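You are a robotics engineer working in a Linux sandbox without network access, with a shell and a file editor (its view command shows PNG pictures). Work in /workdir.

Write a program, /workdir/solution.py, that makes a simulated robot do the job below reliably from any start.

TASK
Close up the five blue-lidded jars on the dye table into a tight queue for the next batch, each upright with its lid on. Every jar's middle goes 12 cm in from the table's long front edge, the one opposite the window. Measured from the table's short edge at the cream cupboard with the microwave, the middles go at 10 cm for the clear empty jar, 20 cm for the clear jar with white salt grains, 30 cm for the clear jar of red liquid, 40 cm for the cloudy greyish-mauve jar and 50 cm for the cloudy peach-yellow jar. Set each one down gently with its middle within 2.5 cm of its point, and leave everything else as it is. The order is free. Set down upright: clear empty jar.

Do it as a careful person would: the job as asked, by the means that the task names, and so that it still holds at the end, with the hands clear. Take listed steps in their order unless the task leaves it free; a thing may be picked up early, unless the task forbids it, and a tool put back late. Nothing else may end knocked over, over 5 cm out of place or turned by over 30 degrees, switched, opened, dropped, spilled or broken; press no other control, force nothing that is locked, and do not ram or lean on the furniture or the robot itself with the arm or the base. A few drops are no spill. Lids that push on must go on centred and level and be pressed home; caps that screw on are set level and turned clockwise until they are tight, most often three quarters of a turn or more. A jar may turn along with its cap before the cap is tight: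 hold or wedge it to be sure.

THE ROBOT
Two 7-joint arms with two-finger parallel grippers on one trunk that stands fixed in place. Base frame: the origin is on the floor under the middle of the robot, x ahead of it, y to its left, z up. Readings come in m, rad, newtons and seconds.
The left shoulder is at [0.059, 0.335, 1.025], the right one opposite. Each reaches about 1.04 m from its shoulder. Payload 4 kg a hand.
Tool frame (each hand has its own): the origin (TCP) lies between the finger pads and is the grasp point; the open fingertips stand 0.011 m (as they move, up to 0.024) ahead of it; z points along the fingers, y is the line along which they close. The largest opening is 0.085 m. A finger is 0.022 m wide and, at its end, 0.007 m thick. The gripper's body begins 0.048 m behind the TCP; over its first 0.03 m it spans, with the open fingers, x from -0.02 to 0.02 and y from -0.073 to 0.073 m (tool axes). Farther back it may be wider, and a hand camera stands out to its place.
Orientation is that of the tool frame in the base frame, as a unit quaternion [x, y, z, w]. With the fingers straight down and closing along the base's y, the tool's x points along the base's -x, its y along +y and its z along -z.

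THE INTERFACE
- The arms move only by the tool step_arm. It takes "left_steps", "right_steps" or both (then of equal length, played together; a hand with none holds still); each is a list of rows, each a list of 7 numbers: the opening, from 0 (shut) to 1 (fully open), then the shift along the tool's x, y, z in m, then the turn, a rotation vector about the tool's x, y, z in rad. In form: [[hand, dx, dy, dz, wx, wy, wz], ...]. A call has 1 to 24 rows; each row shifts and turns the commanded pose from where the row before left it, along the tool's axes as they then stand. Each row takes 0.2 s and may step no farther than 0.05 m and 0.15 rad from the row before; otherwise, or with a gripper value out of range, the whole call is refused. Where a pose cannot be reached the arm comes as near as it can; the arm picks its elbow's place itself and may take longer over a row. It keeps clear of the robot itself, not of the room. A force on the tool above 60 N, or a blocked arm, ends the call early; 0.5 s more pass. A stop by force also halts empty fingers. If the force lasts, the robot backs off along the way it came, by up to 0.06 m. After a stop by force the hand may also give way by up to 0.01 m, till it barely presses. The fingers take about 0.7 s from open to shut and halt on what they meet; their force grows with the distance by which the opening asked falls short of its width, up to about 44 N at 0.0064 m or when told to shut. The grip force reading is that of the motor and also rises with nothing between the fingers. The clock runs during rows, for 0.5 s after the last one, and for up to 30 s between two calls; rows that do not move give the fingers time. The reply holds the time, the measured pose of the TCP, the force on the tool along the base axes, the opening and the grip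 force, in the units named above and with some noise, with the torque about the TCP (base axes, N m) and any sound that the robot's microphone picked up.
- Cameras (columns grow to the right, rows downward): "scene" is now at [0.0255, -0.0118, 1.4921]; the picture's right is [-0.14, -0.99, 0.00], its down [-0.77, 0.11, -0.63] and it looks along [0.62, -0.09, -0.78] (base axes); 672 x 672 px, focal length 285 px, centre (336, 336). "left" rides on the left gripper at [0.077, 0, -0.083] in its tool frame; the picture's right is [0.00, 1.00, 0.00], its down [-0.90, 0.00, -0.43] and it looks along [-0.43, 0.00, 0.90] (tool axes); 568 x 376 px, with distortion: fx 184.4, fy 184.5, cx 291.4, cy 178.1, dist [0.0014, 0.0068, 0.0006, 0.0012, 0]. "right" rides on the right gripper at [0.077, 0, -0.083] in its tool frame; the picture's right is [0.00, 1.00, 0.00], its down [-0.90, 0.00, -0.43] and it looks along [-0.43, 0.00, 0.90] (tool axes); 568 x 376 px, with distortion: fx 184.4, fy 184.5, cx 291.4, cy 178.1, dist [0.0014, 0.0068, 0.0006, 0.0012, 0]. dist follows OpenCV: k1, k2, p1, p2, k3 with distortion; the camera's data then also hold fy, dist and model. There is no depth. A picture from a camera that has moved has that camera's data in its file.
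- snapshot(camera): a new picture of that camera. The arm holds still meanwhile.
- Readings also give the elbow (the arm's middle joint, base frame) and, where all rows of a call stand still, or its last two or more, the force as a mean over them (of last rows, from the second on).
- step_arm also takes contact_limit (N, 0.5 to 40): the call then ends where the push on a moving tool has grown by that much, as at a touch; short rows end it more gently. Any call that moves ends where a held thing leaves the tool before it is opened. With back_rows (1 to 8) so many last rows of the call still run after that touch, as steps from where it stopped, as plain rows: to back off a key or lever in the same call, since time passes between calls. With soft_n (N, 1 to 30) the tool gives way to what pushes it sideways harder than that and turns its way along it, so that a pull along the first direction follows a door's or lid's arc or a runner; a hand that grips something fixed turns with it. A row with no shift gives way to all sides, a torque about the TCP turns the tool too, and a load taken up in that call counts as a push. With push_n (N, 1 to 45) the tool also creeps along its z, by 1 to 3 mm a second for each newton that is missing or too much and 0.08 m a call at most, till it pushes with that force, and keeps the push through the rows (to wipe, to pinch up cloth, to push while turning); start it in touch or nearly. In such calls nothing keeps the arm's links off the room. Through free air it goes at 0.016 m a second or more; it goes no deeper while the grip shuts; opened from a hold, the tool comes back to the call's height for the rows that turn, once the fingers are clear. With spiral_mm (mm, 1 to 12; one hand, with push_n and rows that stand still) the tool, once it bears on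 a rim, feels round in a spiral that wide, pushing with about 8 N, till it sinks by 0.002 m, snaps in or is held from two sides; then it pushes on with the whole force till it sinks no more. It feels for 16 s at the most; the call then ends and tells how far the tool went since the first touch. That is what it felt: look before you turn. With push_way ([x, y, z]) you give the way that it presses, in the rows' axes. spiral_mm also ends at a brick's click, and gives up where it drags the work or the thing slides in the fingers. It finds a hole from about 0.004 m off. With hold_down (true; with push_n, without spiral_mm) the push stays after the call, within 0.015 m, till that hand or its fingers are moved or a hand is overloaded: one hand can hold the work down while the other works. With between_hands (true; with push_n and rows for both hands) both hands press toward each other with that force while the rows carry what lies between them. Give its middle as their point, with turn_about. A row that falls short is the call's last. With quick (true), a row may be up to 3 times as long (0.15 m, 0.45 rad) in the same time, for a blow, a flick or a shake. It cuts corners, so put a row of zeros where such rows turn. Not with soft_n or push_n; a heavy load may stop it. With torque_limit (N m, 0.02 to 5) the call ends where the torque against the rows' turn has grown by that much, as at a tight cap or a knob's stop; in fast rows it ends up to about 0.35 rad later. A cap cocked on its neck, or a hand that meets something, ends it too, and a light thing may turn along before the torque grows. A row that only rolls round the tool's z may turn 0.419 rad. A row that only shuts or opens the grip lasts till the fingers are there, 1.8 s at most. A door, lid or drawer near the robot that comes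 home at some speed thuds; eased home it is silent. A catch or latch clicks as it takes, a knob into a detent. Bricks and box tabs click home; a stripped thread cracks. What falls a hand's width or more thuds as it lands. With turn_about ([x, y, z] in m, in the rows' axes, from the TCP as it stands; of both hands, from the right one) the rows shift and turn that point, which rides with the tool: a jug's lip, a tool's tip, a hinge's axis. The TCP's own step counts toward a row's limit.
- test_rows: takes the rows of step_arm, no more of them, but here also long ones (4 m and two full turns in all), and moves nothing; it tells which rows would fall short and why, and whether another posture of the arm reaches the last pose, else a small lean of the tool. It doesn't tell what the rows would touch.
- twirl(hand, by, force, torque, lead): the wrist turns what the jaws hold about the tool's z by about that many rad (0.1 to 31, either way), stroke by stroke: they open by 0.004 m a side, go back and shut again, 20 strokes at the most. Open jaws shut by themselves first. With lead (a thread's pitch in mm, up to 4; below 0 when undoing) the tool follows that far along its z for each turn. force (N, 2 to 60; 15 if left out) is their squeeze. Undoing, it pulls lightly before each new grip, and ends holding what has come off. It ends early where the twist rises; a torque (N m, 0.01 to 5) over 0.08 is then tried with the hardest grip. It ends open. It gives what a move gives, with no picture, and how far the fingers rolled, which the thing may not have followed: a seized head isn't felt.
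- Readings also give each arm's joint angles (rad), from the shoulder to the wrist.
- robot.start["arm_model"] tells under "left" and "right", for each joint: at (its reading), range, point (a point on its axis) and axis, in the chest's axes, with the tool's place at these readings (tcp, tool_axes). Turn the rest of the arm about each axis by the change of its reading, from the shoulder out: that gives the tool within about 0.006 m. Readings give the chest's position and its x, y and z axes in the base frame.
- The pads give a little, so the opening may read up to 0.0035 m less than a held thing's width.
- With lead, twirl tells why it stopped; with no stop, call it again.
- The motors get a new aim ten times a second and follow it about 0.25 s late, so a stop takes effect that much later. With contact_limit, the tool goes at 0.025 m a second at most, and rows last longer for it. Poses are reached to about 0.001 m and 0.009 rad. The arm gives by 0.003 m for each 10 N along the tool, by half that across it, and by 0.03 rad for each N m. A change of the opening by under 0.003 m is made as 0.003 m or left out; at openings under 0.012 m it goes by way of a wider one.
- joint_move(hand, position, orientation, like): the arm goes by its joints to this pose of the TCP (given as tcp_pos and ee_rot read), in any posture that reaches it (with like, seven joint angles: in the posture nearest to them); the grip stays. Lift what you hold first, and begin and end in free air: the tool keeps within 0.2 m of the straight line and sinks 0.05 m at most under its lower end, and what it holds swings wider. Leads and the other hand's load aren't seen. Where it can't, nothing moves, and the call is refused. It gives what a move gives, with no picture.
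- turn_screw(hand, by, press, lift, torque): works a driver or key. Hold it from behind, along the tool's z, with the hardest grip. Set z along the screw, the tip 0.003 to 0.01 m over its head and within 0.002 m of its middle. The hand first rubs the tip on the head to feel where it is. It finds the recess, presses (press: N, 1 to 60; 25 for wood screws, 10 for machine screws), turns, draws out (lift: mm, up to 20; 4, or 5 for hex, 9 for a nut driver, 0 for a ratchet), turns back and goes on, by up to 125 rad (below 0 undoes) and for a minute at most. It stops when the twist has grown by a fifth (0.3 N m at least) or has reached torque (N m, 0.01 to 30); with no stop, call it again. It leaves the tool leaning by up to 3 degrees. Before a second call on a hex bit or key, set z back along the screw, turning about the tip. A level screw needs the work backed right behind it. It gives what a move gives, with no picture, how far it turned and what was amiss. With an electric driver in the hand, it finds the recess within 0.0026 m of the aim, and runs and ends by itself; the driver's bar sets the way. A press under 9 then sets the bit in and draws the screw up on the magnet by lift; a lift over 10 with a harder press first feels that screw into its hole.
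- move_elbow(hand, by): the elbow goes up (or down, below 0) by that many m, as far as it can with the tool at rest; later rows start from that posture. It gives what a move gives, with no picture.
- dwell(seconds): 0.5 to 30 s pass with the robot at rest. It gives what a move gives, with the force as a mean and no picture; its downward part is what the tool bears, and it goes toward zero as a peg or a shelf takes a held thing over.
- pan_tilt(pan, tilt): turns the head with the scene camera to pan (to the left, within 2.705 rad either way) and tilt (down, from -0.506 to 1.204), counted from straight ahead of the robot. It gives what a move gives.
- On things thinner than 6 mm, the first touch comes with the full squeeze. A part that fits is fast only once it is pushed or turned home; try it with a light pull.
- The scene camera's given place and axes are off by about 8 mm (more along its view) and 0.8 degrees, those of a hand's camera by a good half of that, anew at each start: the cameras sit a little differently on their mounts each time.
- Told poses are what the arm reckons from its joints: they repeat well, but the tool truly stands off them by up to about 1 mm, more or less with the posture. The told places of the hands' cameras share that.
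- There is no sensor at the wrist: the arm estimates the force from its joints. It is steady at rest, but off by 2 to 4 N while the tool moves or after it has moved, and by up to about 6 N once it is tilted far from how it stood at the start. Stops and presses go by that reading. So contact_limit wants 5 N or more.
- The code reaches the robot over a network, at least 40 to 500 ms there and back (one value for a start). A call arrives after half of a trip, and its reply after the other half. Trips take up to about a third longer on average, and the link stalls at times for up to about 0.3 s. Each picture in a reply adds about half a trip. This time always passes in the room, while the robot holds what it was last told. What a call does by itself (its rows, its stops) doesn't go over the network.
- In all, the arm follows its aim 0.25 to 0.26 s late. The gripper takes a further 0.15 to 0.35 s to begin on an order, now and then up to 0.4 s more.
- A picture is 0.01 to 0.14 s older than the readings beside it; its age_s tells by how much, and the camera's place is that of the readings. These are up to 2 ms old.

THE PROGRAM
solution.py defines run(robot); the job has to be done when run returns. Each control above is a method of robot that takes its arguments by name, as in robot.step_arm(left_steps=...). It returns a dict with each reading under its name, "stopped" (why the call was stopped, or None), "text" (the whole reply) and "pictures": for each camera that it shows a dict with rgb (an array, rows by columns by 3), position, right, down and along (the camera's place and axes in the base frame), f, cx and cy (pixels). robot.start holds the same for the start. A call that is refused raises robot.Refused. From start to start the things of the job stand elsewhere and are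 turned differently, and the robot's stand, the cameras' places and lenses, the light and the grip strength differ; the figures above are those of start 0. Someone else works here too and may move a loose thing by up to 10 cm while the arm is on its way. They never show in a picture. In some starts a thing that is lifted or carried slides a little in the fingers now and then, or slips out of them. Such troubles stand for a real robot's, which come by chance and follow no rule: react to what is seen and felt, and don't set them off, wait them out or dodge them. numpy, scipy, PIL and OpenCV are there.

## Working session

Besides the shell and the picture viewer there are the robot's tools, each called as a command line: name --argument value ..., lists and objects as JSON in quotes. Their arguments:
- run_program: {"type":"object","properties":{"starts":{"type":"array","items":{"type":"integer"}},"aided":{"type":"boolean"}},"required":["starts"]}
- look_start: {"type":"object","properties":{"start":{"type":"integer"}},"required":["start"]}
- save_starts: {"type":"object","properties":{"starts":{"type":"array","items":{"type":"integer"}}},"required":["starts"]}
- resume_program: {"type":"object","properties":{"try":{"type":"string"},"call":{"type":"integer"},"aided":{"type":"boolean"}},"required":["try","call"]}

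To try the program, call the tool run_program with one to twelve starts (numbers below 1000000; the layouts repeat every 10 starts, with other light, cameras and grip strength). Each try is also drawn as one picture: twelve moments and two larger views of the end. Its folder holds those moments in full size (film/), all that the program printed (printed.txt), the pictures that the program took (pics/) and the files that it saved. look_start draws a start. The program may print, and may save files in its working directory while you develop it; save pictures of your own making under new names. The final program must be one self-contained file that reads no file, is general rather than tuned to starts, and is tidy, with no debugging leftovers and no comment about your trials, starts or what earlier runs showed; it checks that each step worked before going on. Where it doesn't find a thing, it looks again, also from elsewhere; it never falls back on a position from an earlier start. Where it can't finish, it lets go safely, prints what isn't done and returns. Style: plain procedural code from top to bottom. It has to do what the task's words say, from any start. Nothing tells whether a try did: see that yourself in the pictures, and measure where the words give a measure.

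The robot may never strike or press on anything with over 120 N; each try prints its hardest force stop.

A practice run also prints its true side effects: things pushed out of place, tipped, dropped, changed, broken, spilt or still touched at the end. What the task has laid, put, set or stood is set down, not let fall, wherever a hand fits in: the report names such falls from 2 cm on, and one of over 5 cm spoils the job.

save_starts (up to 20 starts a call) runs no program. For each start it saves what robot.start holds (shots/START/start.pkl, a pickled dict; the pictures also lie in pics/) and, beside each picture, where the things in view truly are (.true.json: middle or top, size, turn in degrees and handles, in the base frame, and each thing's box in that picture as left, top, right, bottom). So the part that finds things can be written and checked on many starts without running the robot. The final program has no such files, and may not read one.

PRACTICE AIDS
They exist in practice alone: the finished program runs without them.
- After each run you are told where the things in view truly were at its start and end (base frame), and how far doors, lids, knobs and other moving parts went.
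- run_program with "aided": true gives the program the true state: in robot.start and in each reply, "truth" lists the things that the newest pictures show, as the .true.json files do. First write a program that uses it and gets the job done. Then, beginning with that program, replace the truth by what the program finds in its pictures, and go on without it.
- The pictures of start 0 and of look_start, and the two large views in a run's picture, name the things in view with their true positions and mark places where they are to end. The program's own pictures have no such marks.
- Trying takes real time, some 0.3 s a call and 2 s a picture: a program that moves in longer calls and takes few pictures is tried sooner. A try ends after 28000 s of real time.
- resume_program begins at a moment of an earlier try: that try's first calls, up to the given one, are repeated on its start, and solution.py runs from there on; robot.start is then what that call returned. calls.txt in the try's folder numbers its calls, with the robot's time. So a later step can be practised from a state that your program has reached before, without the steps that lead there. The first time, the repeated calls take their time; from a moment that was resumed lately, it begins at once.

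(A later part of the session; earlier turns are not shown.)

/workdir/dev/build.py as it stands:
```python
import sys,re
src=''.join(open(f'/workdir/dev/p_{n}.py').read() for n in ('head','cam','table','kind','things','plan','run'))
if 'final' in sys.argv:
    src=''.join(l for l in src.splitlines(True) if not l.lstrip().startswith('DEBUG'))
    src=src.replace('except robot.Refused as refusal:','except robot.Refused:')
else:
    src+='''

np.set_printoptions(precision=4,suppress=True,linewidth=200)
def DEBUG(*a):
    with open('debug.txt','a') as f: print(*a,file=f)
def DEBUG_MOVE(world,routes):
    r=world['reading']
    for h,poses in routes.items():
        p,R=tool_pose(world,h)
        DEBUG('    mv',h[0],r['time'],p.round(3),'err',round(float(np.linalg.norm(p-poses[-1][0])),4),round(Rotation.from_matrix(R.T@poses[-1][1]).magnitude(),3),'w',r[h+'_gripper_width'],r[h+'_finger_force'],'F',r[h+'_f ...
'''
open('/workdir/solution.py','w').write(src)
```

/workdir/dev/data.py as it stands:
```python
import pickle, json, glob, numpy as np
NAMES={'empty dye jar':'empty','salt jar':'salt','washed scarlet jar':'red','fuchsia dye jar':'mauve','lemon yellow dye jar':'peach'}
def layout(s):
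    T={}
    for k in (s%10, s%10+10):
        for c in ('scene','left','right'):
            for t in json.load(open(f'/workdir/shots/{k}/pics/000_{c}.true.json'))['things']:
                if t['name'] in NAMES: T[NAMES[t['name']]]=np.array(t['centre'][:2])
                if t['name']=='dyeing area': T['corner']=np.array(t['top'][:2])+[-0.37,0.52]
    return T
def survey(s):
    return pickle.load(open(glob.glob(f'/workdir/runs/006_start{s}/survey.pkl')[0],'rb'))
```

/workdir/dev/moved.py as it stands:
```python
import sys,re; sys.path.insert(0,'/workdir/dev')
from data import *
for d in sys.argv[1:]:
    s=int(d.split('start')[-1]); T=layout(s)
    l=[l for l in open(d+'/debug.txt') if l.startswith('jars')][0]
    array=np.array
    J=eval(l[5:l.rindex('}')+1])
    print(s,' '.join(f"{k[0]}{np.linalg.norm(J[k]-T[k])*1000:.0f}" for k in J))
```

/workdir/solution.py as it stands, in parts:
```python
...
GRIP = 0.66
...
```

run_program --starts '[913,1135,1246,1357,1468,1579,1680,1791]'

```text
start 913: the program ran to its end; ended at 368 s after 325 calls; force stops 0; side effects: none; picture: runs/013_start913/film.png
truly, at the start (base frame, m): empty dye jar middle [0.88, 0.317, 0.846], turned -90.0 degrees; dyeing area top [0.96, -0.14, 0.8], turned -90.0 degrees; salt jar middle [0.874, -0.061, 0.846], turned 169.0 degrees; washed scarlet jar middle [0.851, 0.217, 0.846], turned 104.0 degrees; fuchsia dye jar middle [0.752, -0.104, 0.846], turned 83.0 degrees; lemon yellow dye jar middle [0.755, -0.221, 0.846], turned 84.0 degrees; jar lid middle [0.752, -0.104, 0.888], turned 83.0 degrees; jar lid middle [0.755, -0.221, 0.888], turned 84.0 degrees
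truly, at the end (base frame, m): empty dye jar middle [0.708, 0.275, 0.846], turned -91.0 degrees; dyeing area top [0.96, -0.14, 0.8], turned -90.0 degrees; salt jar middle [0.706, 0.177, 0.846], turned -163.0 degrees; washed scarlet jar middle [0.706, 0.076, 0.846], turned 100.0 degrees; fuchsia dye jar middle [0.709, -0.022, 0.846], turned 65.0 degrees; lemon yellow dye jar middle [0.709, -0.122, 0.846], turned 82.0 degrees; round dye tub middle [0.746, -0.501, 0.846], turned -80.0 degrees; pink cloth bundle middle [0.746, -0.502, 0.834]
All five jars stand in the queue.

start 1135: the program ran to its end; ended at 364 s after 288 calls; force stops 0; side effects: none; picture: runs/013_start1135/film.png
truly, at the start (base frame, m): empty dye jar middle [0.847, 0.217, 0.846], turned 135.0 degrees; dyeing area top [0.91, -0.14, 0.8], turned -90.0 degrees; salt jar middle [0.883, -0.123, 0.846], turned -78.0 degrees; washed scarlet jar middle [0.856, 0.06, 0.846], turned -169.0 degrees; fuchsia dye jar middle [0.717, -0.161, 0.846], turned 100.0 degrees; lemon yellow dye jar middle [0.706, -0.281, 0.846], turned -129.0 degrees; jar lid middle [0.717, -0.161, 0.888], turned 100.0 degrees; jar lid middle [0.706, -0.281, 0.888], turned -129.0 degrees; yellow dye bottle middle [0.802, -0.267, 0.885], turned -90.0 degrees
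truly, at the end (base frame, m): empty dye jar middle [0.661, 0.277, 0.846], turned 135.0 degrees; dyeing area top [0.91, -0.14, 0.8], turned -90.0 degrees; salt jar middle [0.661, 0.178, 0.846], turned -48.0 degrees; washed scarlet jar middle [0.657, 0.076, 0.846], turned -170.0 degrees; fuchsia dye jar middle [0.657, -0.025, 0.846], turned 85.0 degrees; lemon yellow dye jar middle [0.661, -0.123, 0.846], turned -128.0 degrees; round dye tub middle [0.696, -0.501, 0.846], turned -80.0 degrees; pink cloth bundle middle [0.696, -0.502, 0.834]; jar lid middle [0.661, 0.277, 0.888], turned 135.0 degrees
All five jars stand in the queue.

start 1246: the program ran to its end; ended at 343 s after 266 calls; force stops 0; side effects: none; picture: runs/013_start1246/film.png
truly, at the start (base frame, m): empty dye jar middle [0.801, 0.28, 0.846], turned 148.0 degrees; dyeing area top [0.91, -0.14, 0.8], turned -90.0 degrees; salt jar middle [0.836, -0.145, 0.846], turned 71.0 degrees; washed scarlet jar middle [0.794, 0.071, 0.846], turned 80.0 degrees; fuchsia dye jar middle [0.676, -0.184, 0.846], turned 48.0 degrees; lemon yellow dye jar middle [0.651, -0.339, 0.846], turned -90.0 degrees; jar lid middle [0.676, -0.184, 0.888], turned 48.0 degrees; jar lid middle [0.651, -0.339, 0.888], turned -90.0 degrees; red nozzle tip middle [0.806, -0.336, 1.003], turned -90.0 degrees; jar lid middle [0.794, 0.071, 0.888], turned 80.0 degrees; nozzle cap middle [0.806, -0.336, 0.982], turned -90.0 degrees; jar lid middle [0.801, 0.28, 0.888], turned 148.0 degrees; yellow dye bottle middle [0.802, -0.267, 0.885], turned -90.0 degrees; jar lid middle [0.836, -0.145, 0.888], turned 71.0 degrees
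truly, at the end (base frame, m): empty dye jar middle [0.659, 0.277, 0.846], turned 149.0 degrees; dyeing area top [0.91, -0.14, 0.8], turned -90.0 degrees; salt jar middle [0.659, 0.178, 0.846], turned 147.0 degrees; washed scarlet jar middle [0.656, 0.078, 0.846], turned 81.0 degrees; fuchsia dye jar middle [0.656, -0.022, 0.846], turned 62.0 degrees; lemon yellow dye jar middle [0.658, -0.123, 0.846], turned -29.0 degrees; round dye tub middle [0.696, -0.501, 0.846], turned -80.0 degrees; pink cloth bundle middle [0.696, -0.502, 0.834]; jar lid middle [0.659, 0.277, 0.888], turned 149.0 degrees
The salt jar has slid; gripping it anew.
All five jars stand in the queue.

start 1357: the program ran to its end; ended at 466 s after 286 calls; force stops 0; side effects: none; picture: runs/013_start1357/film.png
truly, at the start (base frame, m): empty dye jar middle [0.757, 0.264, 0.846], turned -159.0 degrees; salt jar middle [0.776, -0.176, 0.846], turned 94.0 degrees; washed scarlet jar middle [0.782, 0.074, 0.846], turned -65.0 degrees; fuchsia dye jar middle [0.641, -0.192, 0.846], turned 107.0 degrees; lemon yellow dye jar middle [0.625, -0.374, 0.846], turned 141.0 degrees; jar lid middle [0.757, 0.264, 0.888], turned -159.0 degrees; jar lid middle [0.641, -0.192, 0.888], turned 107.0 degrees; jar lid middle [0.625, -0.374, 0.888], turned 141.0 degrees; jar lid middle [0.782, 0.074, 0.888], turned -65.0 degrees; jar lid middle [0.776, -0.176, 0.888], turned 94.0 degrees; nozzle cap middle [0.802, -0.317, 0.982], turned -90.0 degrees
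truly, at the end (base frame, m): empty dye jar middle [0.659, 0.228, 0.846], turned -160.0 degrees; dyeing area top [0.91, -0.19, 0.8], turned -90.0 degrees; salt jar middle [0.66, 0.129, 0.846], turned 124.0 degrees; washed scarlet jar middle [0.66, 0.029, 0.846], turned -96.0 degrees; fuchsia dye jar middle [0.659, -0.072, 0.846], turned 164.0 degrees; lemon yellow dye jar middle [0.659, -0.171, 0.846], turned 140.0 degrees; round dye tub middle [0.696, -0.551, 0.846], turned -80.0 degrees; pink cloth bundle middle [0.696, -0.552, 0.834]; red nozzle tip middle [0.806, -0.387, 1.003], turned -90.0 degrees; nozzle cap middle [0.806, -0.387, 0.982], turned -90.0 degrees
All five jars stand in the queue.

start 1468: the program ran to its end; ended at 316 s after 252 calls; force stops 0; side effects: none; picture: runs/013_start1468/film.png
truly, at the start (base frame, m): empty dye jar middle [0.831, 0.232, 0.846], turned -133.0 degrees; dyeing area top [0.91, -0.19, 0.8], turned -90.0 degrees; salt jar middle [0.827, -0.157, 0.846], turned 103.0 degrees; washed scarlet jar middle [0.8, 0.056, 0.846], turned -90.0 degrees; fuchsia dye jar middle [0.686, -0.21, 0.846], turned 46.0 degrees; lemon yellow dye jar middle [0.663, -0.389, 0.846], turned -178.0 degrees; jar lid middle [0.686, -0.21, 0.888], turned 46.0 degrees; jar lid middle [0.663, -0.389, 0.888], turned -178.0 degrees; red nozzle tip middle [0.802, -0.317, 1.003], turned -90.0 degrees; nozzle cap middle [0.802, -0.317, 0.982], turned -90.0 degrees; red nozzle tip middle [0.806, -0.387, 1.003], turned -90.0 degrees; yellow dye bottle middle [0.802, -0.317, 0.885], turned -90.0 degrees; nozzle cap middle [0.806, -0.387, 0.982], turned -90.0 degrees; jar lid middle [0.827, -0.157, 0.888], turned 103.0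 degrees; fuchsia dye bottle middle [0.806, -0.387, 0.885], turned -90.0 degrees; turquoise dye bottle middle [0.86, -0.345, 0.885], turned -90.0 degrees
truly, at the end (base frame, m): empty dye jar middle [0.659, 0.233, 0.846], turned -133.0 degrees; dyeing area top [0.91, -0.19, 0.8], turned -90.0 degrees; salt jar middle [0.659, 0.132, 0.846], turned 178.0 degrees; washed scarlet jar middle [0.66, 0.033, 0.846], turned -91.0 degrees; fuchsia dye jar middle [0.659, -0.067, 0.846], turned 45.0 degrees; lemon yellow dye jar middle [0.659, -0.167, 0.846], turned -118.0 degrees; round dye tub middle [0.696, -0.551, 0.846], turned -80.0 degrees; pink cloth bundle middle [0.696, -0.552, 0.834]; red nozzle tip middle [0.806, -0.387, 1.003], turned -90.0 degrees; nozzle cap middle [0.806, -0.387, 0.982], turned -90.0 degrees
All five jars stand in the queue.

start 1579: the program ran to its end; ended at 357 s after 249 calls; force stops 0; side effects: none; picture: runs/013_start1579/film.png
truly, at the start (base frame, m): empty dye jar middle [0.809, 0.238, 0.846], turned -77.0 degrees; dyeing area top [0.91, -0.19, 0.8], turned -90.0 degrees; salt jar middle [0.839, -0.141, 0.846], turned -149.0 degrees; washed scarlet jar middle [0.803, 0.094, 0.846], turned -116.0 degrees; fuchsia dye jar middle [0.664, -0.17, 0.846], turned 164.0 degrees; lemon yellow dye jar middle [0.707, -0.336, 0.846], turned -78.0 degrees; jar lid middle [0.664, -0.17, 0.888], turned 164.0 degrees; jar lid middle [0.707, -0.336, 0.888], turned -78.0 degrees; nozzle cap middle [0.802, -0.317, 0.982], turned -90.0 degrees; yellow dye bottle middle [0.802, -0.317, 0.885], turned -90.0 degrees; fuchsia dye bottle middle [0.806, -0.387, 0.885], turned -90.0 degrees; jar lid middle [0.839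, -0.141, 0.888], turned -149.0 degrees; nozzle cap middle [0.86, -0.346, 0.982], turned -90.0 degrees; round dye tub middle [0.696, -0.551, 0.846], turned -80.0 degrees; pink cloth bundle middle [0.696, -0.552, 0.834]; turquoise dye bottle middle [0.86, -0.345, 0.885], turned -90.0 degrees
truly, at the end (base frame, m): empty dye jar middle [0.661, 0.23, 0.846], turned -77.0 degrees; dyeing area top [0.91, -0.19, 0.8], turned -90.0 degrees; salt jar middle [0.66, 0.13, 0.846], turned -74.0 degrees; washed scarlet jar middle [0.66, 0.03, 0.846], turned -146.0 degrees; fuchsia dye jar middle [0.661, -0.07, 0.846], turned 164.0 degrees; lemon yellow dye jar middle [0.66, -0.169, 0.846], turned -78.0 degrees; round dye tub middle [0.696, -0.551, 0.846], turned -80.0 degrees; pink cloth bundle middle [0.696, -0.552, 0.834]; red nozzle tip middle [0.806, -0.387, 1.003], turned -90.0 degrees; nozzle cap middle [0.806, -0.387, 0.982], turned -90.0 degrees
All five jars stand in the queue.

start 1680: the program ran to its end; ended at 351 s after 292 calls; force stops 0; side effects: none; picture: runs/013_start1680/film.png
truly, at the start (base frame, m): empty dye jar middle [0.824, 0.333, 0.846], turned -155.0 degrees; dyeing area top [0.91, -0.14, 0.8], turned -90.0 degrees; salt jar middle [0.789, -0.072, 0.846], turned -68.0 degrees; washed scarlet jar middle [0.787, 0.157, 0.846], turned -96.0 degrees; fuchsia dye jar middle [0.671, -0.136, 0.846], turned 135.0 degrees; lemon yellow dye jar middle [0.644, -0.255, 0.846], turned -176.0 degrees; jar lid middle [0.644, -0.255, 0.888], turned -176.0 degrees; jar lid middle [0.671, -0.136, 0.888], turned 135.0 degrees; nozzle cap middle [0.802, -0.267, 0.982], turned -90.0 degrees; nozzle cap middle [0.806, -0.336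, 0.982], turned -90.0 degrees; jar lid middle [0.789, -0.072, 0.888], turned -68.0 degrees
truly, at the end (base frame, m): empty dye jar middle [0.66, 0.281, 0.846], turned -155.0 degrees; dyeing area top [0.91, -0.14, 0.8], turned -90.0 degrees; salt jar middle [0.657, 0.18, 0.846], turned 22.0 degrees; washed scarlet jar middle [0.658, 0.081, 0.846], turned -80.0 degrees; fuchsia dye jar middle [0.658, -0.019, 0.846], turned 180.0 degrees; lemon yellow dye jar middle [0.658, -0.118, 0.846], turned -176.0 degrees; round dye tub middle [0.696, -0.501, 0.846], turned -80.0 degrees; pink cloth bundle middle [0.696, -0.502, 0.834]; jar lid middle [0.66, 0.281, 0.888], turned -155.0 degrees
All five jars stand in the queue.

start 1791: the program ran to its end; ended at 381 s after 305 calls; force stops 0; side effects: none; picture: runs/013_start1791/film.png
truly, at the start (base frame, m): empty dye jar middle [0.784, 0.185, 0.846], turned -9.0 degrees; dyeing area top [0.86, -0.19, 0.8], turned -90.0 degrees; salt jar middle [0.77, -0.223, 0.846], turned -90.0 degrees; washed scarlet jar middle [0.759, -0.074, 0.846], turned 141.0 degrees; fuchsia dye jar middle [0.641, -0.293, 0.846], turned 93.0 degrees; lemon yellow dye jar middle [0.601, -0.413, 0.846], turned -90.0 degrees; jar lid middle [0.641, -0.293, 0.888], turned 93.0 degrees; jar lid middle [0.601, -0.413, 0.888], turned -90.0 degrees; red nozzle tip middle [0.752, -0.317, 1.003], turned -90.0 degrees; nozzle cap middle [0.752, -0.317, 0.982], turned -90.0 degrees; jar lid middle [0.77, -0.223, 0.888], turned -90.0 degrees; nozzle cap middle [0.756, -0.386, 0.982], turned -90.0 degrees; jar lid middle [0.759, -0.074, 0.888], turned 141.0 degrees; yellow dye bottle middle [0.752, -0.317, 0.885],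 turned -90.0 degrees; red nozzle tip middle [0.81, -0.345, 1.003], turned -90.0 degrees; nozzle cap middle [0.81, -0.345, 0.982], turned -90.0 degrees
truly, at the end (base frame, m): empty dye jar middle [0.609, 0.223, 0.846], turned -9.0 degrees; dyeing area top [0.86, -0.19, 0.8], turned -90.0 degrees; salt jar middle [0.607, 0.123, 0.846], turned -16.0 degrees; washed scarlet jar middle [0.609, 0.024, 0.846], turned -174.0 degrees; fuchsia dye jar middle [0.608, -0.074, 0.846], turned 169.0 degrees; lemon yellow dye jar middle [0.609, -0.172, 0.846], turned 0.0 degrees; round dye tub middle [0.646, -0.551, 0.846], turned -80.0 degrees; pink cloth bundle middle [0.646, -0.552, 0.834]; red nozzle tip middle [0.756, -0.386, 1.003], turned -90.0 degrees; nozzle cap middle [0.756, -0.386, 0.982], turned -90.0 degrees; red nozzle tip middle [0.752, -0.317, 1.003], turned -90.0 degrees; nozzle cap middle [0.752, -0.317, 0.982], turned -90.0 degrees; jar lid middle [0.609, 0.223, 0.888], turned -9.0 degrees; fuchsia dye bottle middle [0.756, -0.386, 0.885], turned -90.0 degrees
All five jars stand in the queue.
```

```bash
cd /workdir; python3 dev/summ.py runs/013* 2>&1 | cut -c1-220; python3 dev/moved.py 2>&1 | tail -12 | cut -c1-200
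```

```text
== runs/013_start1135 | All five jars stand in the queue.
   groups [18, 15, 13, 13, 12]
   plan 0.012 True [
  empty left 40.1        held xy2 dz-0..1 lean1 tn55 elb1.24 err2 w0.0688-0.0688 F4 
  mauve left 114.5       held xy1 dz-0..0 lean1 tn59 elb1.23 err2 w0.0676-0.0676 F4 
  salt right 146.7       held xy5 dz-1..5 lean4 tn54 elb1.23 err2 w0.0664-0.0676 F6 
  red right 194.9        held xy3 dz-2..0 lean4 tn50 elb1.16 err2 w0.0684-0.0684 F5 
  mauve right 230.4      held xy4 dz-0..1 lean5 tn54 elb1.29 err2 w0.0676-0.0676 F6 
  peach right 274.5      held xy5 dz-2..-0 lean4 tn47 elb1.29 err2 w0.0680-0.0680 F6 
   groups [18, 18, 16, 14, 11]
== runs/013_start1246 | The salt jar has slid; gripping it anew. / All five jars stand in the queue.
   groups [18, 18, 17, 14, 14]
   plan 0.012 True [
  empty left 43.9        held xy3 dz-0..1 lean1 tn53 elb1.27 err3 w0.0683-0.0683 F5 
  salt left 105.8        held xy6 dz-0..4 lean6 tn57 elb1.08 err2 w0.0683-0.0796 F5 
  red right 160.3        held xy4 dz-0..0 lean4 tn51 elb1.21 err2 w0.0677-0.0677 F5 
  mauve right 210.1      held xy5 dz-1..1 lean4 tn52 elb1.30 err1 w0.0687-0.0687 F7 
  peach right 245.7      held xy3 dz0..1 lean2 tn60 elb1.29 err3 w0.0683-0.0683 F7  [stopped in row 5 (right hand): touch; the commanded pose now lies on the row's line, as fa]
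   groups [18, 18, 16, 14, 10]
== runs/013_start1357 | All five jars stand in the queue.
   groups [17, 17, 16, 14, 11]
   plan 0.012 True [
  empty left 52.4        held xy2 dz-1..0 lean1 tn56 elb1.28 err1 w0.0684-0.0684 F3 
  mauve right 133.5      held xy3 dz-1..1 lean1 tn56 elb1.29 err2 w0.0688-0.0688 F5 
  salt right 189.0       held xy3 dz-1..2 lean1 tn51 elb1.26 err1 w0.0688-0.0688 F4 
  red right 243.6        held xy2 dz-0..2 lean1 tn60 elb1.21 err2 w0.0680-0.0680 F3 
  mauve right 295.0      held xy3 dz-1..0 lean1 tn58 elb1.29 err2 w0.0684-0.0684 F4 
  peach right 350.3      held xy2 dz-1..0 lean1 tn53 elb1.30 err3 w0.0684-0.0688 F4 
   groups [18, 18, 17, 14, 12]
== runs/013_start1468 | All five jars stand in the queue.
   groups [17, 17, 15, 14, 11]
   plan 0.012 True [
  empty left 44.8        held xy1 dz-1..2 lean2 tn53 elb1.25 err2 w0.0688-0.0688 F5 
  salt left 106.2        held xy4 dz-0..2 lean3 tn52 elb1.10 err2 w0.0684-0.0684 F6 
  red right 144.8        held xy3 dz-0..1 lean3 tn53 elb1.22 err2 w0.0688-0.0688 F4 
  mauve right 194.2      held xy4 dz-1..-0 lean4 tn51 elb1.30 err2 w0.0692-0.0692 F5 
  peach right 225.9      held xy1 dz-0..2 lean2 tn60 elb1.30 err2 w0.0688-0.0688 F6 
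   groups [18, 18, 16, 14, 12]
== runs/013_start1579 | All five jars stand in the queue.
   groups [18, 17, 15, 14, 14]
   plan 0.012 True [
  empty left 46.8        held xy3 dz-1..2 lean2 tn53 elb1.26 err1 w0.0688-0.0688 F5 
  salt left 116.6        held xy3 dz-0..1 lean2 tn57 elb1.07 err2 w0.0676-0.0676 F5 
  red right 161.9        held xy1 dz-1..2 lean1 tn60 elb1.19 err2 w0.0679-0.0679 F7 
  mauve right 221.1      held xy1 dz-0..2 lean1 tn51 elb1.30 err2 w0.0685-0.0685 F7 
  peach right 257.6      held xy1 dz-1..1 lean1 tn51 elb1.29 err3 w0.0685-0.0685 F7 
   groups [18, 18, 18, 15, 12]
== runs/013_start1680 | All five jars stand in the queue.
   groups [18, 18, 15, 15, 11]
   plan 0.012 True [
  empty left 39.2        held xy2 dz-0..2 lean1 tn52 elb1.26 err1 w0.0687-0.0687 F5 
  red left 106.8         held xy2 dz-2..1 lean1 tn52 elb1.18 err3 w0.0687-0.0687 F4 
  salt left 137.8        held xy3 dz-0..1 lean2 tn55 elb1.20 err2 w0.0687-0.0687 F4 
  red left 180.0         held xy3 dz-1..0 lean3 tn58 elb1.13 err2 w0.0683-0.0683 F5 
  mauve right 218.9      held xy2 dz-0..2 lean1 tn51 elb1.29 err2 w0.0680-0.0680 F4 
  peach right 268.3      held xy2 dz-1..0 lean1 tn49 elb1.30 err2 w0.0677-0.0677 F5 
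   groups [18, 18, 16, 14, 11]
== runs/013_start1791 | All five jars stand in the queue.
   groups [18, 17, 15, 14, 11]
   plan 0.012 True [
  empty left 41.5        held xy3 dz-1..0 lean2 tn51 elb1.24 err2 w0.0692-0.0692 F4 
  red left 112.2         held xy2 dz-1..1 lean1 tn56 elb1.19 err2 w0.0680-0.0680 F4 
  salt left 144.0        held xy4 dz-0..2 lean3 tn52 elb1.14 err2 w0.0688-0.0688 F5 
  red left 188.0         held xy3 dz0..1 lean2 tn56 elb1.06 err2 w0.0676-0.0676 F4 
  mauve right 231.3      held xy3 dz-3..-1 lean4 tn59 elb1.29 err2 w0.0680-0.0684 F3 
  peach right 283.6      held xy1 dz-1..0 lean1 tn57 elb1.29 err2 w0.0684-0.0684 F4 
   groups [18, 17, 16, 14, 11]
== runs/013_start913 | All five jars stand in the queue.
   groups [18, 17, 12, 10, 8]
   plan 0.012 True [
  red left 41.3          held xy3 dz-1..-0 lean1 tn56 elb1.21 err2 w0.0691-0.0691 F5 
  empty left 111.6       held xy3 dz-0..1 lean1 tn57 elb1.24 err2 w0.0691-0.0691 F4 
  mauve left 143.8       held xy2 dz-0..1 lean1 tn58 elb1.23 err2 w0.0688-0.0688 F5 
  salt right 173.0       held xy6 dz-0..2 lean4 tn49 elb1.22 err2 w0.0684-0.0688 F6 
  red right 219.1        held xy6 dz-1..1 lean4 tn50 elb1.17 err3 w0.0680-0.0680 F6 
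  mauve right 248.0      held xy6 dz-1..0 lean3 tn46 elb1.29 err2 w0.0688-0.0688 F5 
  peach right 288.6      held xy3 dz-0..1 lean2 tn49 elb1.28 err2 w0.0677-0.0677 F6 
   groups [18, 18, 17, 14, 13]
```

View /workdir/runs/013_start913/film.png

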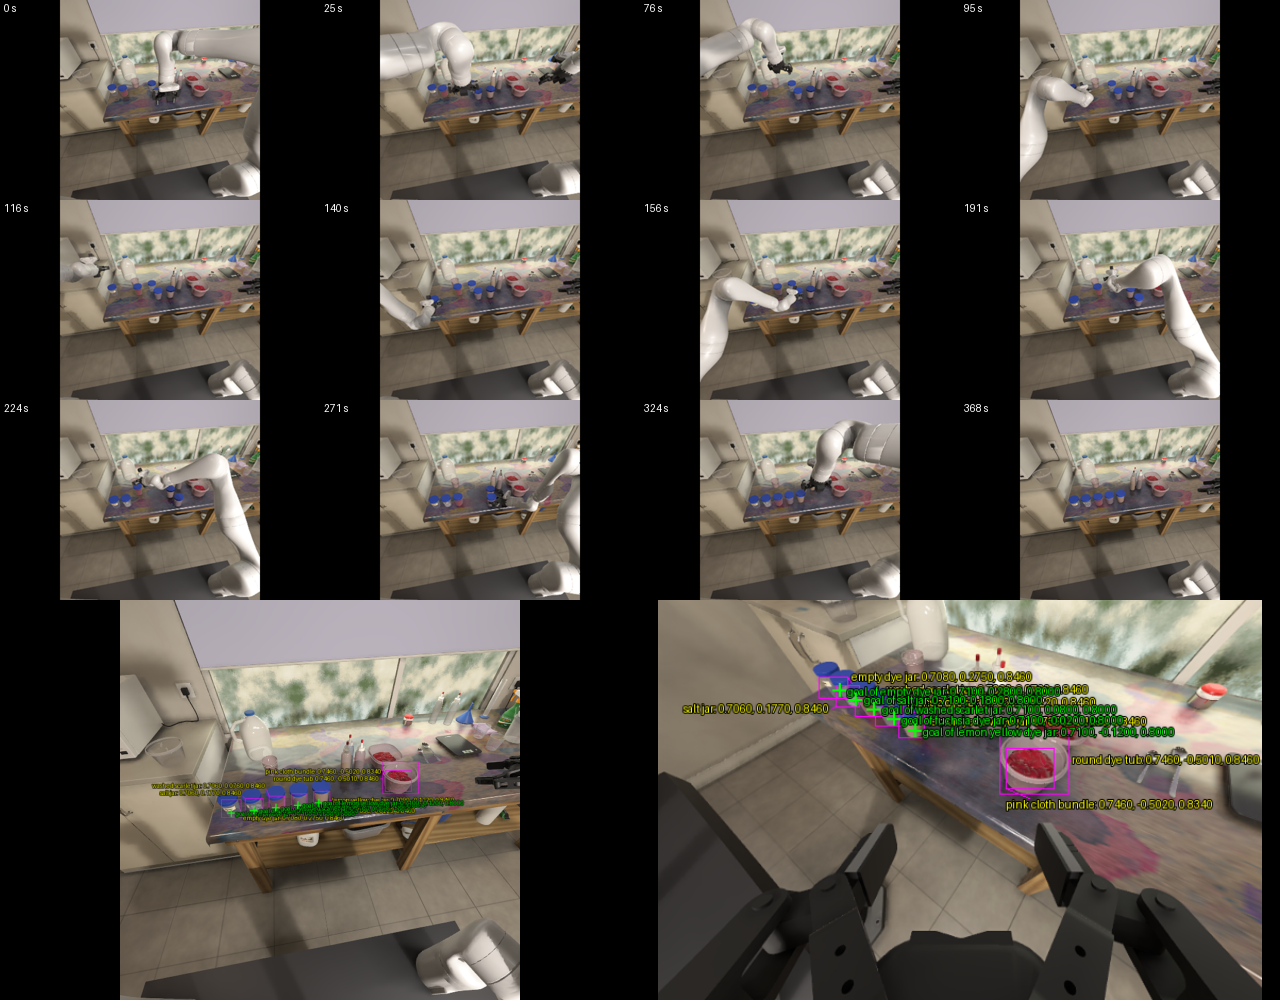

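```bash
cd /workdir && cat > dev/emul.py <<'E'


_run, _move_jar = run, move_jar
_state = {"moves": 0, "slip": None, "carry calls": 0}


class _Proxy:
    def __init__(self, robot):
        self._r = robot

    def __getattr__(self, name):
        return getattr(self._r, name)

    def step_arm(self, **kw):
        for key in ("left_steps", "right_steps"):
            rows = kw.get(key)
            if rows and _state["slip"] and rows[0][0] == GRIP and len(rows) > 6 and any(rows[0][1:]):
                _state["carry calls"] += 1
                if _state["carry calls"] == 1:
                    mode, _state["slip"] = _state["slip"], None
                    print("EMULATED slip", mode, len(rows))
                    if mode == "stop":
                        rows = [list(r) for r in rows[:5]]
                        for r in rows[1:]:
                            r[0] = 0.95
                        reading = dict(self._r.step_arm(**{key: rows}))
                        reading["stopped"] = "the held thing left the tool"
                        return reading
                    rows = [list(r) for r in rows]
                    for r in rows[1:5]:
                        r[0] = 0.9
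                    return self._r.step_arm(**{key: rows})
        return self._r.step_arm(**kw)


def move_jar(robot, world, kind, hand, stances):
    _state["moves"] += 1
    n = _state["moves"]
    rng = np.random.default_rng(int(world["reading"]["time"] * 100))
    a = rng.uniform(0, 6.28)
    shift = rng.uniform(0.02, 0.1) * np.array([np.cos(a), np.sin(a)])
    _state["carry calls"] = 0
    if n == 1:
        print("EMULATED moved target", kind, shift)
        world["jars"][kind] = world["jars"][kind] + shift
        stances = stances.copy()
        stances[0, :2] += shift
    if n == 3:
        _state["slip"] = "stop"
    if n == 5:
        other = [k for k in world["jars"] if k != kind][rng.integers(4)]
        print("EMULATED moved other", other, shift)
        world["jars"][other] = world["jars"][other] + shift
    if n == 6:
        _state["slip"] = "go on"
    return _move_jar(robot, world, kind, hand, stances)


def run(robot):
    _run(_Proxy(robot))
E
python3 dev/build.py && cat dev/emul.py >> solution.py && python3 -c "import solution"
```

```text
(no output)
```

run_program --starts '[2002,2014,2027,2033]'

```text
start 2002: the program ran to its end; ended at 610 s after 392 calls; force stops 0; side effects: none; picture: runs/014_start2002/film.png
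truly, at the start (base frame, m): empty dye jar middle [0.807, 0.282, 0.846], turned -142.0 degrees; dyeing area top [0.91, -0.09, 0.8], turned -90.0 degrees; salt jar middle [0.82, -0.104, 0.846], turned -90.0 degrees; washed scarlet jar middle [0.816, 0.117, 0.846], turned -179.0 degrees; fuchsia dye jar middle [0.678, -0.136, 0.846], turned -16.0 degrees; lemon yellow dye jar middle [0.651, -0.295, 0.846], turned -90.0 degrees; jar lid middle [0.678, -0.136, 0.888], turned -16.0 degrees; jar lid middle [0.651, -0.295, 0.888], turned -90.0 degrees; yellow dye bottle middle [0.802, -0.217, 0.885], turned -90.0 degrees; jar lid middle [0.82, -0.104, 0.888], turned -90.0 degrees; fuchsia dye bottle middle [0.806, -0.287, 0.885], turned -90.0 degrees
truly, at the end (base frame, m): empty dye jar middle [0.658, 0.329, 0.846], turned -143.0 degrees; dyeing area top [0.91, -0.09, 0.8], turned -90.0 degrees; salt jar middle [0.659, 0.227, 0.846], turned 32.0 degrees; washed scarlet jar middle [0.655, 0.128, 0.846], turned -179.0 degrees; fuchsia dye jar middle [0.659, 0.028, 0.846], turned 4.0 degrees; lemon yellow dye jar middle [0.657, -0.072, 0.846], turned -30.0 degrees; jar lid middle [0.658, 0.329, 0.888], turned -143.0 degrees; round dye tub middle [0.696, -0.451, 0.846], turned -80.0 degrees; pink cloth bundle middle [0.696, -0.452, 0.834]
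EMULATED moved target empty [-0.0064 -0.08  ]
A jar is not where it was.
EMULATED slip stop 9
The salt jar is not safely held.
EMULATED moved other mauve [-0.0292  0.0655]
A jar is not where it was.
EMULATED slip go on 7
The mauve jar has slid; gripping it anew.
All five jars stand in the queue.

start 2014: the program ran to its end; ended at 639 s after 468 calls; force stops 0; side effects: none; picture: runs/014_start2014/film.png
truly, at the start (base frame, m): empty dye jar middle [0.782, 0.305, 0.846], turned -43.0 degrees; dyeing area top [0.91, -0.14, 0.8], turned -90.0 degrees; salt jar middle [0.809, -0.051, 0.846], turned 7.0 degrees; washed scarlet jar middle [0.797, 0.104, 0.846], turned -147.0 degrees; fuchsia dye jar middle [0.708, -0.109, 0.846], turned -2.0 degrees; lemon yellow dye jar middle [0.669, -0.241, 0.846], turned -177.0 degrees; jar lid middle [0.669, -0.241, 0.888], turned -177.0 degrees; jar lid middle [0.708, -0.109, 0.888], turned -2.0 degrees; nozzle cap middle [0.802, -0.267, 0.982], turned -90.0 degrees; nozzle cap middle [0.806, -0.337, 0.982], turned -90.0 degrees; yellow dye bottle middle [0.802, -0.267, 0.885], turned -90.0 degrees; fuchsia dye bottle middle [0.806, -0.337, 0.885], turned -90.0 degrees; nozzle cap middle [0.86, -0.296, 0.982], turned -90.0 degrees; jar lid middle [0.809, -0.051, 0.888], turned 7.0 degrees; round dye tub middle [0.696, -0.501, 0.846], turned -80.0 degrees; pink cloth bundle middle [0.696, -0.502, 0.834]
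truly, at the end (base frame, m): empty dye jar middle [0.661, 0.275, 0.846], turned -43.0 degrees; dyeing area top [0.91, -0.14, 0.8], turned -90.0 degrees; salt jar middle [0.661, 0.177, 0.846], turned 98.0 degrees; washed scarlet jar middle [0.661, 0.076, 0.846], turned -31.0 degrees; fuchsia dye jar middle [0.66, -0.024, 0.846], turned 43.0 degrees; lemon yellow dye jar middle [0.661, -0.124, 0.846], turned -178.0 degrees; round dye tub middle [0.696, -0.501, 0.846], turned -80.0 degrees; pink cloth bundle middle [0.696, -0.502, 0.834]; jar lid middle [0.661, 0.275, 0.888], turned -43.0 degrees
EMULATED moved target empty [-0.0886 -0.0436]
A jar is not where it was.
EMULATED slip stop 7
The red jar is not safely held.
EMULATED moved other red [ 0.0243 -0.0487]
A jar is not where it was.
EMULATED slip go on 11
The red jar is not safely held.
All five jars stand in the queue.

start 2027: the program ran to its end; ended at 655 s after 382 calls; force stops 0; side effects: none; picture: runs/014_start2027/film.png
truly, at the start (base frame, m): empty dye jar middle [0.757, 0.264, 0.846], turned -159.0 degrees; salt jar middle [0.776, -0.176, 0.846], turned 94.0 degrees; washed scarlet jar middle [0.782, 0.074, 0.846], turned -65.0 degrees; fuchsia dye jar middle [0.641, -0.192, 0.846], turned 107.0 degrees; lemon yellow dye jar middle [0.625, -0.374, 0.846], turned 141.0 degrees; jar lid middle [0.641, -0.192, 0.888], turned 107.0 degrees; jar lid middle [0.625, -0.374, 0.888], turned 141.0 degrees; jar lid middle [0.776, -0.176, 0.888], turned 94.0 degrees; yellow dye bottle middle [0.802, -0.317, 0.885], turned -90.0 degrees; nozzle cap middle [0.806, -0.386, 0.982], turned -90.0 degrees
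truly, at the end (base frame, m): empty dye jar middle [0.659, 0.23, 0.846], turned -159.0 degrees; dyeing area top [0.91, -0.19, 0.8], turned -90.0 degrees; salt jar middle [0.659, 0.132, 0.846], turned -159.0 degrees; washed scarlet jar middle [0.66, 0.031, 0.846], turned -96.0 degrees; fuchsia dye jar middle [0.66, -0.067, 0.846], turned 132.0 degrees; lemon yellow dye jar middle [0.659, -0.169, 0.846], turned 141.0 degrees; round dye tub middle [0.696, -0.551, 0.846], turned -80.0 degrees; pink cloth bundle middle [0.696, -0.552, 0.834]; red nozzle tip middle [0.806, -0.386, 1.003], turned -90.0 degrees; nozzle cap middle [0.806, -0.386, 0.982], turned -90.0 degrees
EMULATED moved target empty [0.0538 0.0609]
A jar is not where it was.
EMULATED slip stop 8
The salt jar is not safely held.
EMULATED moved other peach [-0.0427  0.0197]
A jar is not where it was.
EMULATED slip go on 8
The mauve jar has slid; gripping it anew.
All five jars stand in the queue.

start 2033: the program ran to its end; ended at 851 s after 549 calls; force stops 0; side effects: none; picture: runs/014_start2033/film.png
truly, at the start (base frame, m): empty dye jar middle [0.88, 0.317, 0.846], turned -90.0 degrees; dyeing area top [0.96, -0.14, 0.8], turned -90.0 degrees; salt jar middle [0.874, -0.061, 0.846], turned 169.0 degrees; washed scarlet jar middle [0.851, 0.217, 0.846], turned 104.0 degrees; fuchsia dye jar middle [0.752, -0.104, 0.846], turned 83.0 degrees; lemon yellow dye jar middle [0.755, -0.221, 0.846], turned 84.0 degrees; jar lid middle [0.755, -0.221, 0.888], turned 84.0 degrees; jar lid middle [0.752, -0.104, 0.888], turned 83.0 degrees; jar lid middle [0.851, 0.217, 0.888], turned 104.0 degrees; yellow dye bottle middle [0.852, -0.267, 0.885], turned -90.0 degrees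; jar lid middle [0.874, -0.061, 0.888], turned 169.0 degrees; fuchsia dye bottle middle [0.856, -0.337, 0.885], turned -90.0 degrees; jar lid middle [0.88, 0.317, 0.888], turned -90.0 degrees; round dye tub middle [0.746, -0.501, 0.846], turned -80.0 degrees; pink cloth bundle middle [0.746, -0.502, 0.834]; turquoise dye bottle middle [0.91, -0.296, 0.885], turned -90.0 degrees
truly, at the end (base frame, m): empty dye jar middle [0.706, 0.275, 0.846], turned -77.0 degrees; dyeing area top [0.96, -0.14, 0.8], turned -90.0 degrees; salt jar middle [0.709, 0.175, 0.846], turned -176.0 degrees; washed scarlet jar middle [0.708, 0.076, 0.846], turned 108.0 degrees; fuchsia dye jar middle [0.708, -0.025, 0.846], turned 65.0 degrees; lemon yellow dye jar middle [0.707, -0.125, 0.846], turned 83.0 degrees; round dye tub middle [0.746, -0.501, 0.846], turned -80.0 degrees; pink cloth bundle middle [0.746, -0.502, 0.834]
EMULATED moved target red [ 0.0351 -0.02  ]
A jar is not where it was.
EMULATED slip stop 8
The red jar is not safely held.
EMULATED moved other mauve [-0.0321 -0.0453]
A jar is not where it was.
EMULATED slip go on 7
The empty jar is not safely held.
The red jar has slid; gripping it anew.
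All five jars stand in the queue.
```

```bash
cd /workdir && python3 dev/summ.py runs/014* 2>&1 | cut -c1-260
```

```text
== runs/014_start2002 | EMULATED moved target empty [-0.0064 -0.08  ] / A jar is not where it was. / EMULATED slip stop 9 / The salt jar is not safely held. / EMULATED moved other mauve [-0.0292  0.0655] / A jar is not where it was. / EMULATED slip go on 7 / T
   groups [18, 17, 17, 15, 14]
   plan 0.012 True [
  empty left 44.1        held xy0 dz0..0 lean0 tn99 elb1.37 err2 w0.0000-0.0000 F5  [target empty 0.045 0.23 None] placed empty False False [ 0.1434 -0.1254]
   groups [18, 18, 17, 15, 14]
   plan 0.012 True [
  empty left 124.2       held xy1 dz-1..-1 lean1 tn58 elb1.25 err2 w0.0688-0.0688 F4  [stopped in row 5 (left hand): touch; the commanded pose now lies on the row's line, as far]
  salt left 187.6        held xy23 dz-14..1 lean1 tn58 elb1.17 err26 w0.0678-0.0806 F4  [the held thing left the tool] placed salt False True [ 0.1451 -0.3119]
   groups [18, 18, 17, 15, 11]
   plan 0.012 True [
  salt left 265.0        held xy2 dz-1..3 lean1 tn55 elb0.94 err3 w0.0669-0.0678 F5 
  red right 334.9        held xy3 dz0..1 lean3 tn52 elb1.22 err2 w0.0678-0.0678 F6 
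  mauve right 388.1      held xy0 dz0..0 lean0 tn99 elb1.37 err2 w0.0000-0.0000 F7  [target mauve 0.045 0.23 None] placed mauve False False [-0.0082 -0.0982]
   groups [18, 15, 15, 13, 11]
   plan 0.012 True [
  mauve left 431.6       held xy5 dz-12..6 lean6 tn55 elb1.23 err2 w0.0666-0.0797 F4 
  peach right 500.6      held xy2 dz-0..1 lean2 tn60 elb1.29 err2 w0.0688-0.0688 F8 
   groups [18, 18, 15, 12, 11]
== runs/014_start2014 | EMULATED moved target empty [-0.0886 -0.0436] / A jar is not where it was. / EMULATED slip stop 7 / The red jar is not safely held. / EMULATED moved other red [ 0.0243 -0.0487] / A jar is not where it was. / EMULATED slip go on 11 / The
   groups [18, 18, 17, 15, 12]
   plan 0.012 True [
  empty left 42.7        held xy0 dz0..0 lean0 tn99 elb1.37 err2 w0.0000-0.0000 F4  [target empty 0.045 0.23 None] placed empty False False [ 0.0343 -0.0141]
   groups [18, 18, 17, 15, 12]
   plan 0.012 True [
  empty left 120.8       held xy1 dz0..0 lean1 tn60 elb1.27 err2 w0.0691-0.0691 F3 
  red left 178.9         held xy10 dz-14..0 lean1 tn58 elb1.26 err28 w0.0688-0.0813 F3  [the held thing left the tool] placed red False True [-0.1401 -0.0716]
   groups [18, 18, 15, 15, 11]
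   plan 0.012 True [
  red left 242.0         held xy1 dz-0..1 lean1 tn53 elb1.20 err2 w0.0685-0.0685 F4 
  salt left 300.4        held xy1 dz0..0 lean1 tn54 elb1.19 err2 w0.0691-0.0691 F4 
  red left 343.8         held xy0 dz0..0 lean0 tn99 elb1.31 err2 w0.0000-0.0000 F3  [target red 0.045 0.23 None] placed red False False [0.2645 0.1993]
   groups [18, 15, 14, 11, 8]
   plan 0.012 True [
  red left 382.6         held xy6 dz-11..-0 lean8 tn59 elb1.11 err2 w0.0680-0.0749 F4  [stopped in row 11 (left hand): the held thing left the tool; the commanded pose is now the] placed red False True [0.2274 0.1929]
   groups [18, 15, 14, 11, 9]
   plan 0.012 True [
  red left 459.1         held xy1 dz-1..0 lean1 tn60 elb1.04 err1 w0.0691-0.0691 F4 
  mauve right 518.3      held xy2 dz-1..-0 lean1 tn58 elb1.27 err2 w0.0691-0.0691 F5 
  peach right 562.7      held xy1 dz-1..-0 lean1 tn58 elb1.30 err2 w0.0680-0.0680 F4 
   groups [18, 18, 15, 14, 11]
== runs/014_start2027 | EMULATED moved target empty [0.0538 0.0609] / A jar is not where it was. / EMULATED slip stop 8 / The salt jar is not safely held. / EMULATED moved other peach [-0.0427  0.0197] / A jar is not where it was. / EMULATED slip go on 8 / The
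   groups [17, 17, 15, 14, 11]
   plan 0.012 False 
   plan 0.006 True [
  empty left 48.0        held xy0 dz0..0 lean0 tn99 elb1.37 err2 w0.0000-0.0000 F3  [target empty 0.045 0.23 None] placed empty False False [0.1533 0.0937]
   groups [17, 17, 15, 14, 11]
   plan 0.012 False 
   plan 0.006 True [
  empty left 134.3       held xy1 dz-0..2 lean1 tn58 elb1.28 err2 w0.0676-0.0676 F4 
  salt left 210.3        held xy11 dz-12..0 lean1 tn58 elb1.19 err21 w0.0676-0.0813 F3  [the held thing left the tool] placed salt False True [ 0.1229 -0.2846]
   groups [17, 17, 15, 12, 11]
   plan 0.012 True [
  salt left 282.4        held xy2 dz-0..0 lean1 tn58 elb1.18 err2 w0.0689-0.0689 F4 
  red right 354.5        held xy3 dz-1..-0 lean2 tn58 elb1.21 err2 w0.0680-0.0680 F6 
  mauve right 415.5      held xy0 dz0..0 lean0 tn60 elb1.37 err2 w0.0000-0.0000 F3  placed mauve False False [-0.0163 -0.1237]
   groups [18, 15, 14, 12, 11]
   plan 0.012 False 
   plan 0.006 True [
  mauve right 468.0      held xy8 dz-11..3 lean7 tn49 elb1.28 err3 w0.0680-0.0796 F4  [stopped in row 6 (right hand): touch; the commanded pose now lies on the row's line, as fa]
  peach right 559.5      held xy4 dz-1..0 lean3 tn51 elb1.30 err2 w0.0689-0.0689 F4 
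   groups [18, 18, 16, 15, 12]
== runs/014_start2033 | EMULATED moved target red [ 0.0351 -0.02  ] / A jar is not where it was. / EMULATED slip stop 8 / The red jar is not safely held. / EMULATED moved other mauve [-0.0321 -0.0453] / A jar is not where it was. / EMULATED slip go on 7 / The 
   groups [18, 16, 12, 10, 8]
   plan 0.012 True [
  red left 47.1          held xy0 dz0..0 lean0 tn99 elb1.36 err2 w0.0000-0.0000 F4  [target red 0.045 0.23 None] placed red False False [0.0393 0.1225]
   groups [18, 17, 12, 10, 8]
   plan 0.012 False 
   plan 0.006 True [
  mauve left 133.3       held xy1 dz-1..1 lean1 tn57 elb1.23 err2 w0.0690-0.0690 F5 
  red left 209.0         held xy9 dz-13..0 lean1 tn60 elb1.25 err43 w0.0686-0.0807 F5  [the held thing left the tool] placed red False True [0.1091 0.1002]
   groups [17, 15, 15, 12, 8]
   plan 0.012 True [
  empty left 281.7       held xy2 dz0..2 lean1 tn60 elb1.25 err2 w0.0686-0.0686 F5 
  red left 355.6         held xy0 dz0..0 lean0 tn60 elb1.35 err2 w0.0000-0.0000 F4  placed red False False [-0.0106  0.1207]
   groups [16, 15, 15, 12, 12]
   plan 0.012 True [
  empty left 404.5       held xy0 dz-1..-1 lean1 tn58 elb1.29 err14 w0.0690-0.0749 F5  [held None] [held None] [held None] [held None] [held None] [held None] [stopped in row 4 (left hand): touch; the commanded pose now lies on the row's line, as far] [held No
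   groups [17, 15, 15, 13, 12]
   plan 0.012 True [
  empty left 513.5       held xy1 dz0..3 lean1 tn57 elb1.28 err2 w0.0679-0.0679 F4 
  red right 574.0        held xy3 dz-1..-0 lean1 tn52 elb1.18 err2 w0.0686-0.0686 F5 
  salt right 625.1       held xy2 dz-2..0 lean2 tn48 elb1.16 err2 w0.0679-0.0679 F6 
  red right 670.8        held xy10 dz-11..3 lean12 tn52 elb1.21 err3 w0.0671-0.0792 F5 
  mauve right 717.5      held xy3 dz-0..3 lean1 tn49 elb1.28 err2 w0.0679-0.0690 F4 
  peach right 758.8      held xy2 dz-1..0 lean1 tn52 elb1.28 err2 w0.0675-0.0675 F6 
   groups [18, 18, 17, 14, 12]
```

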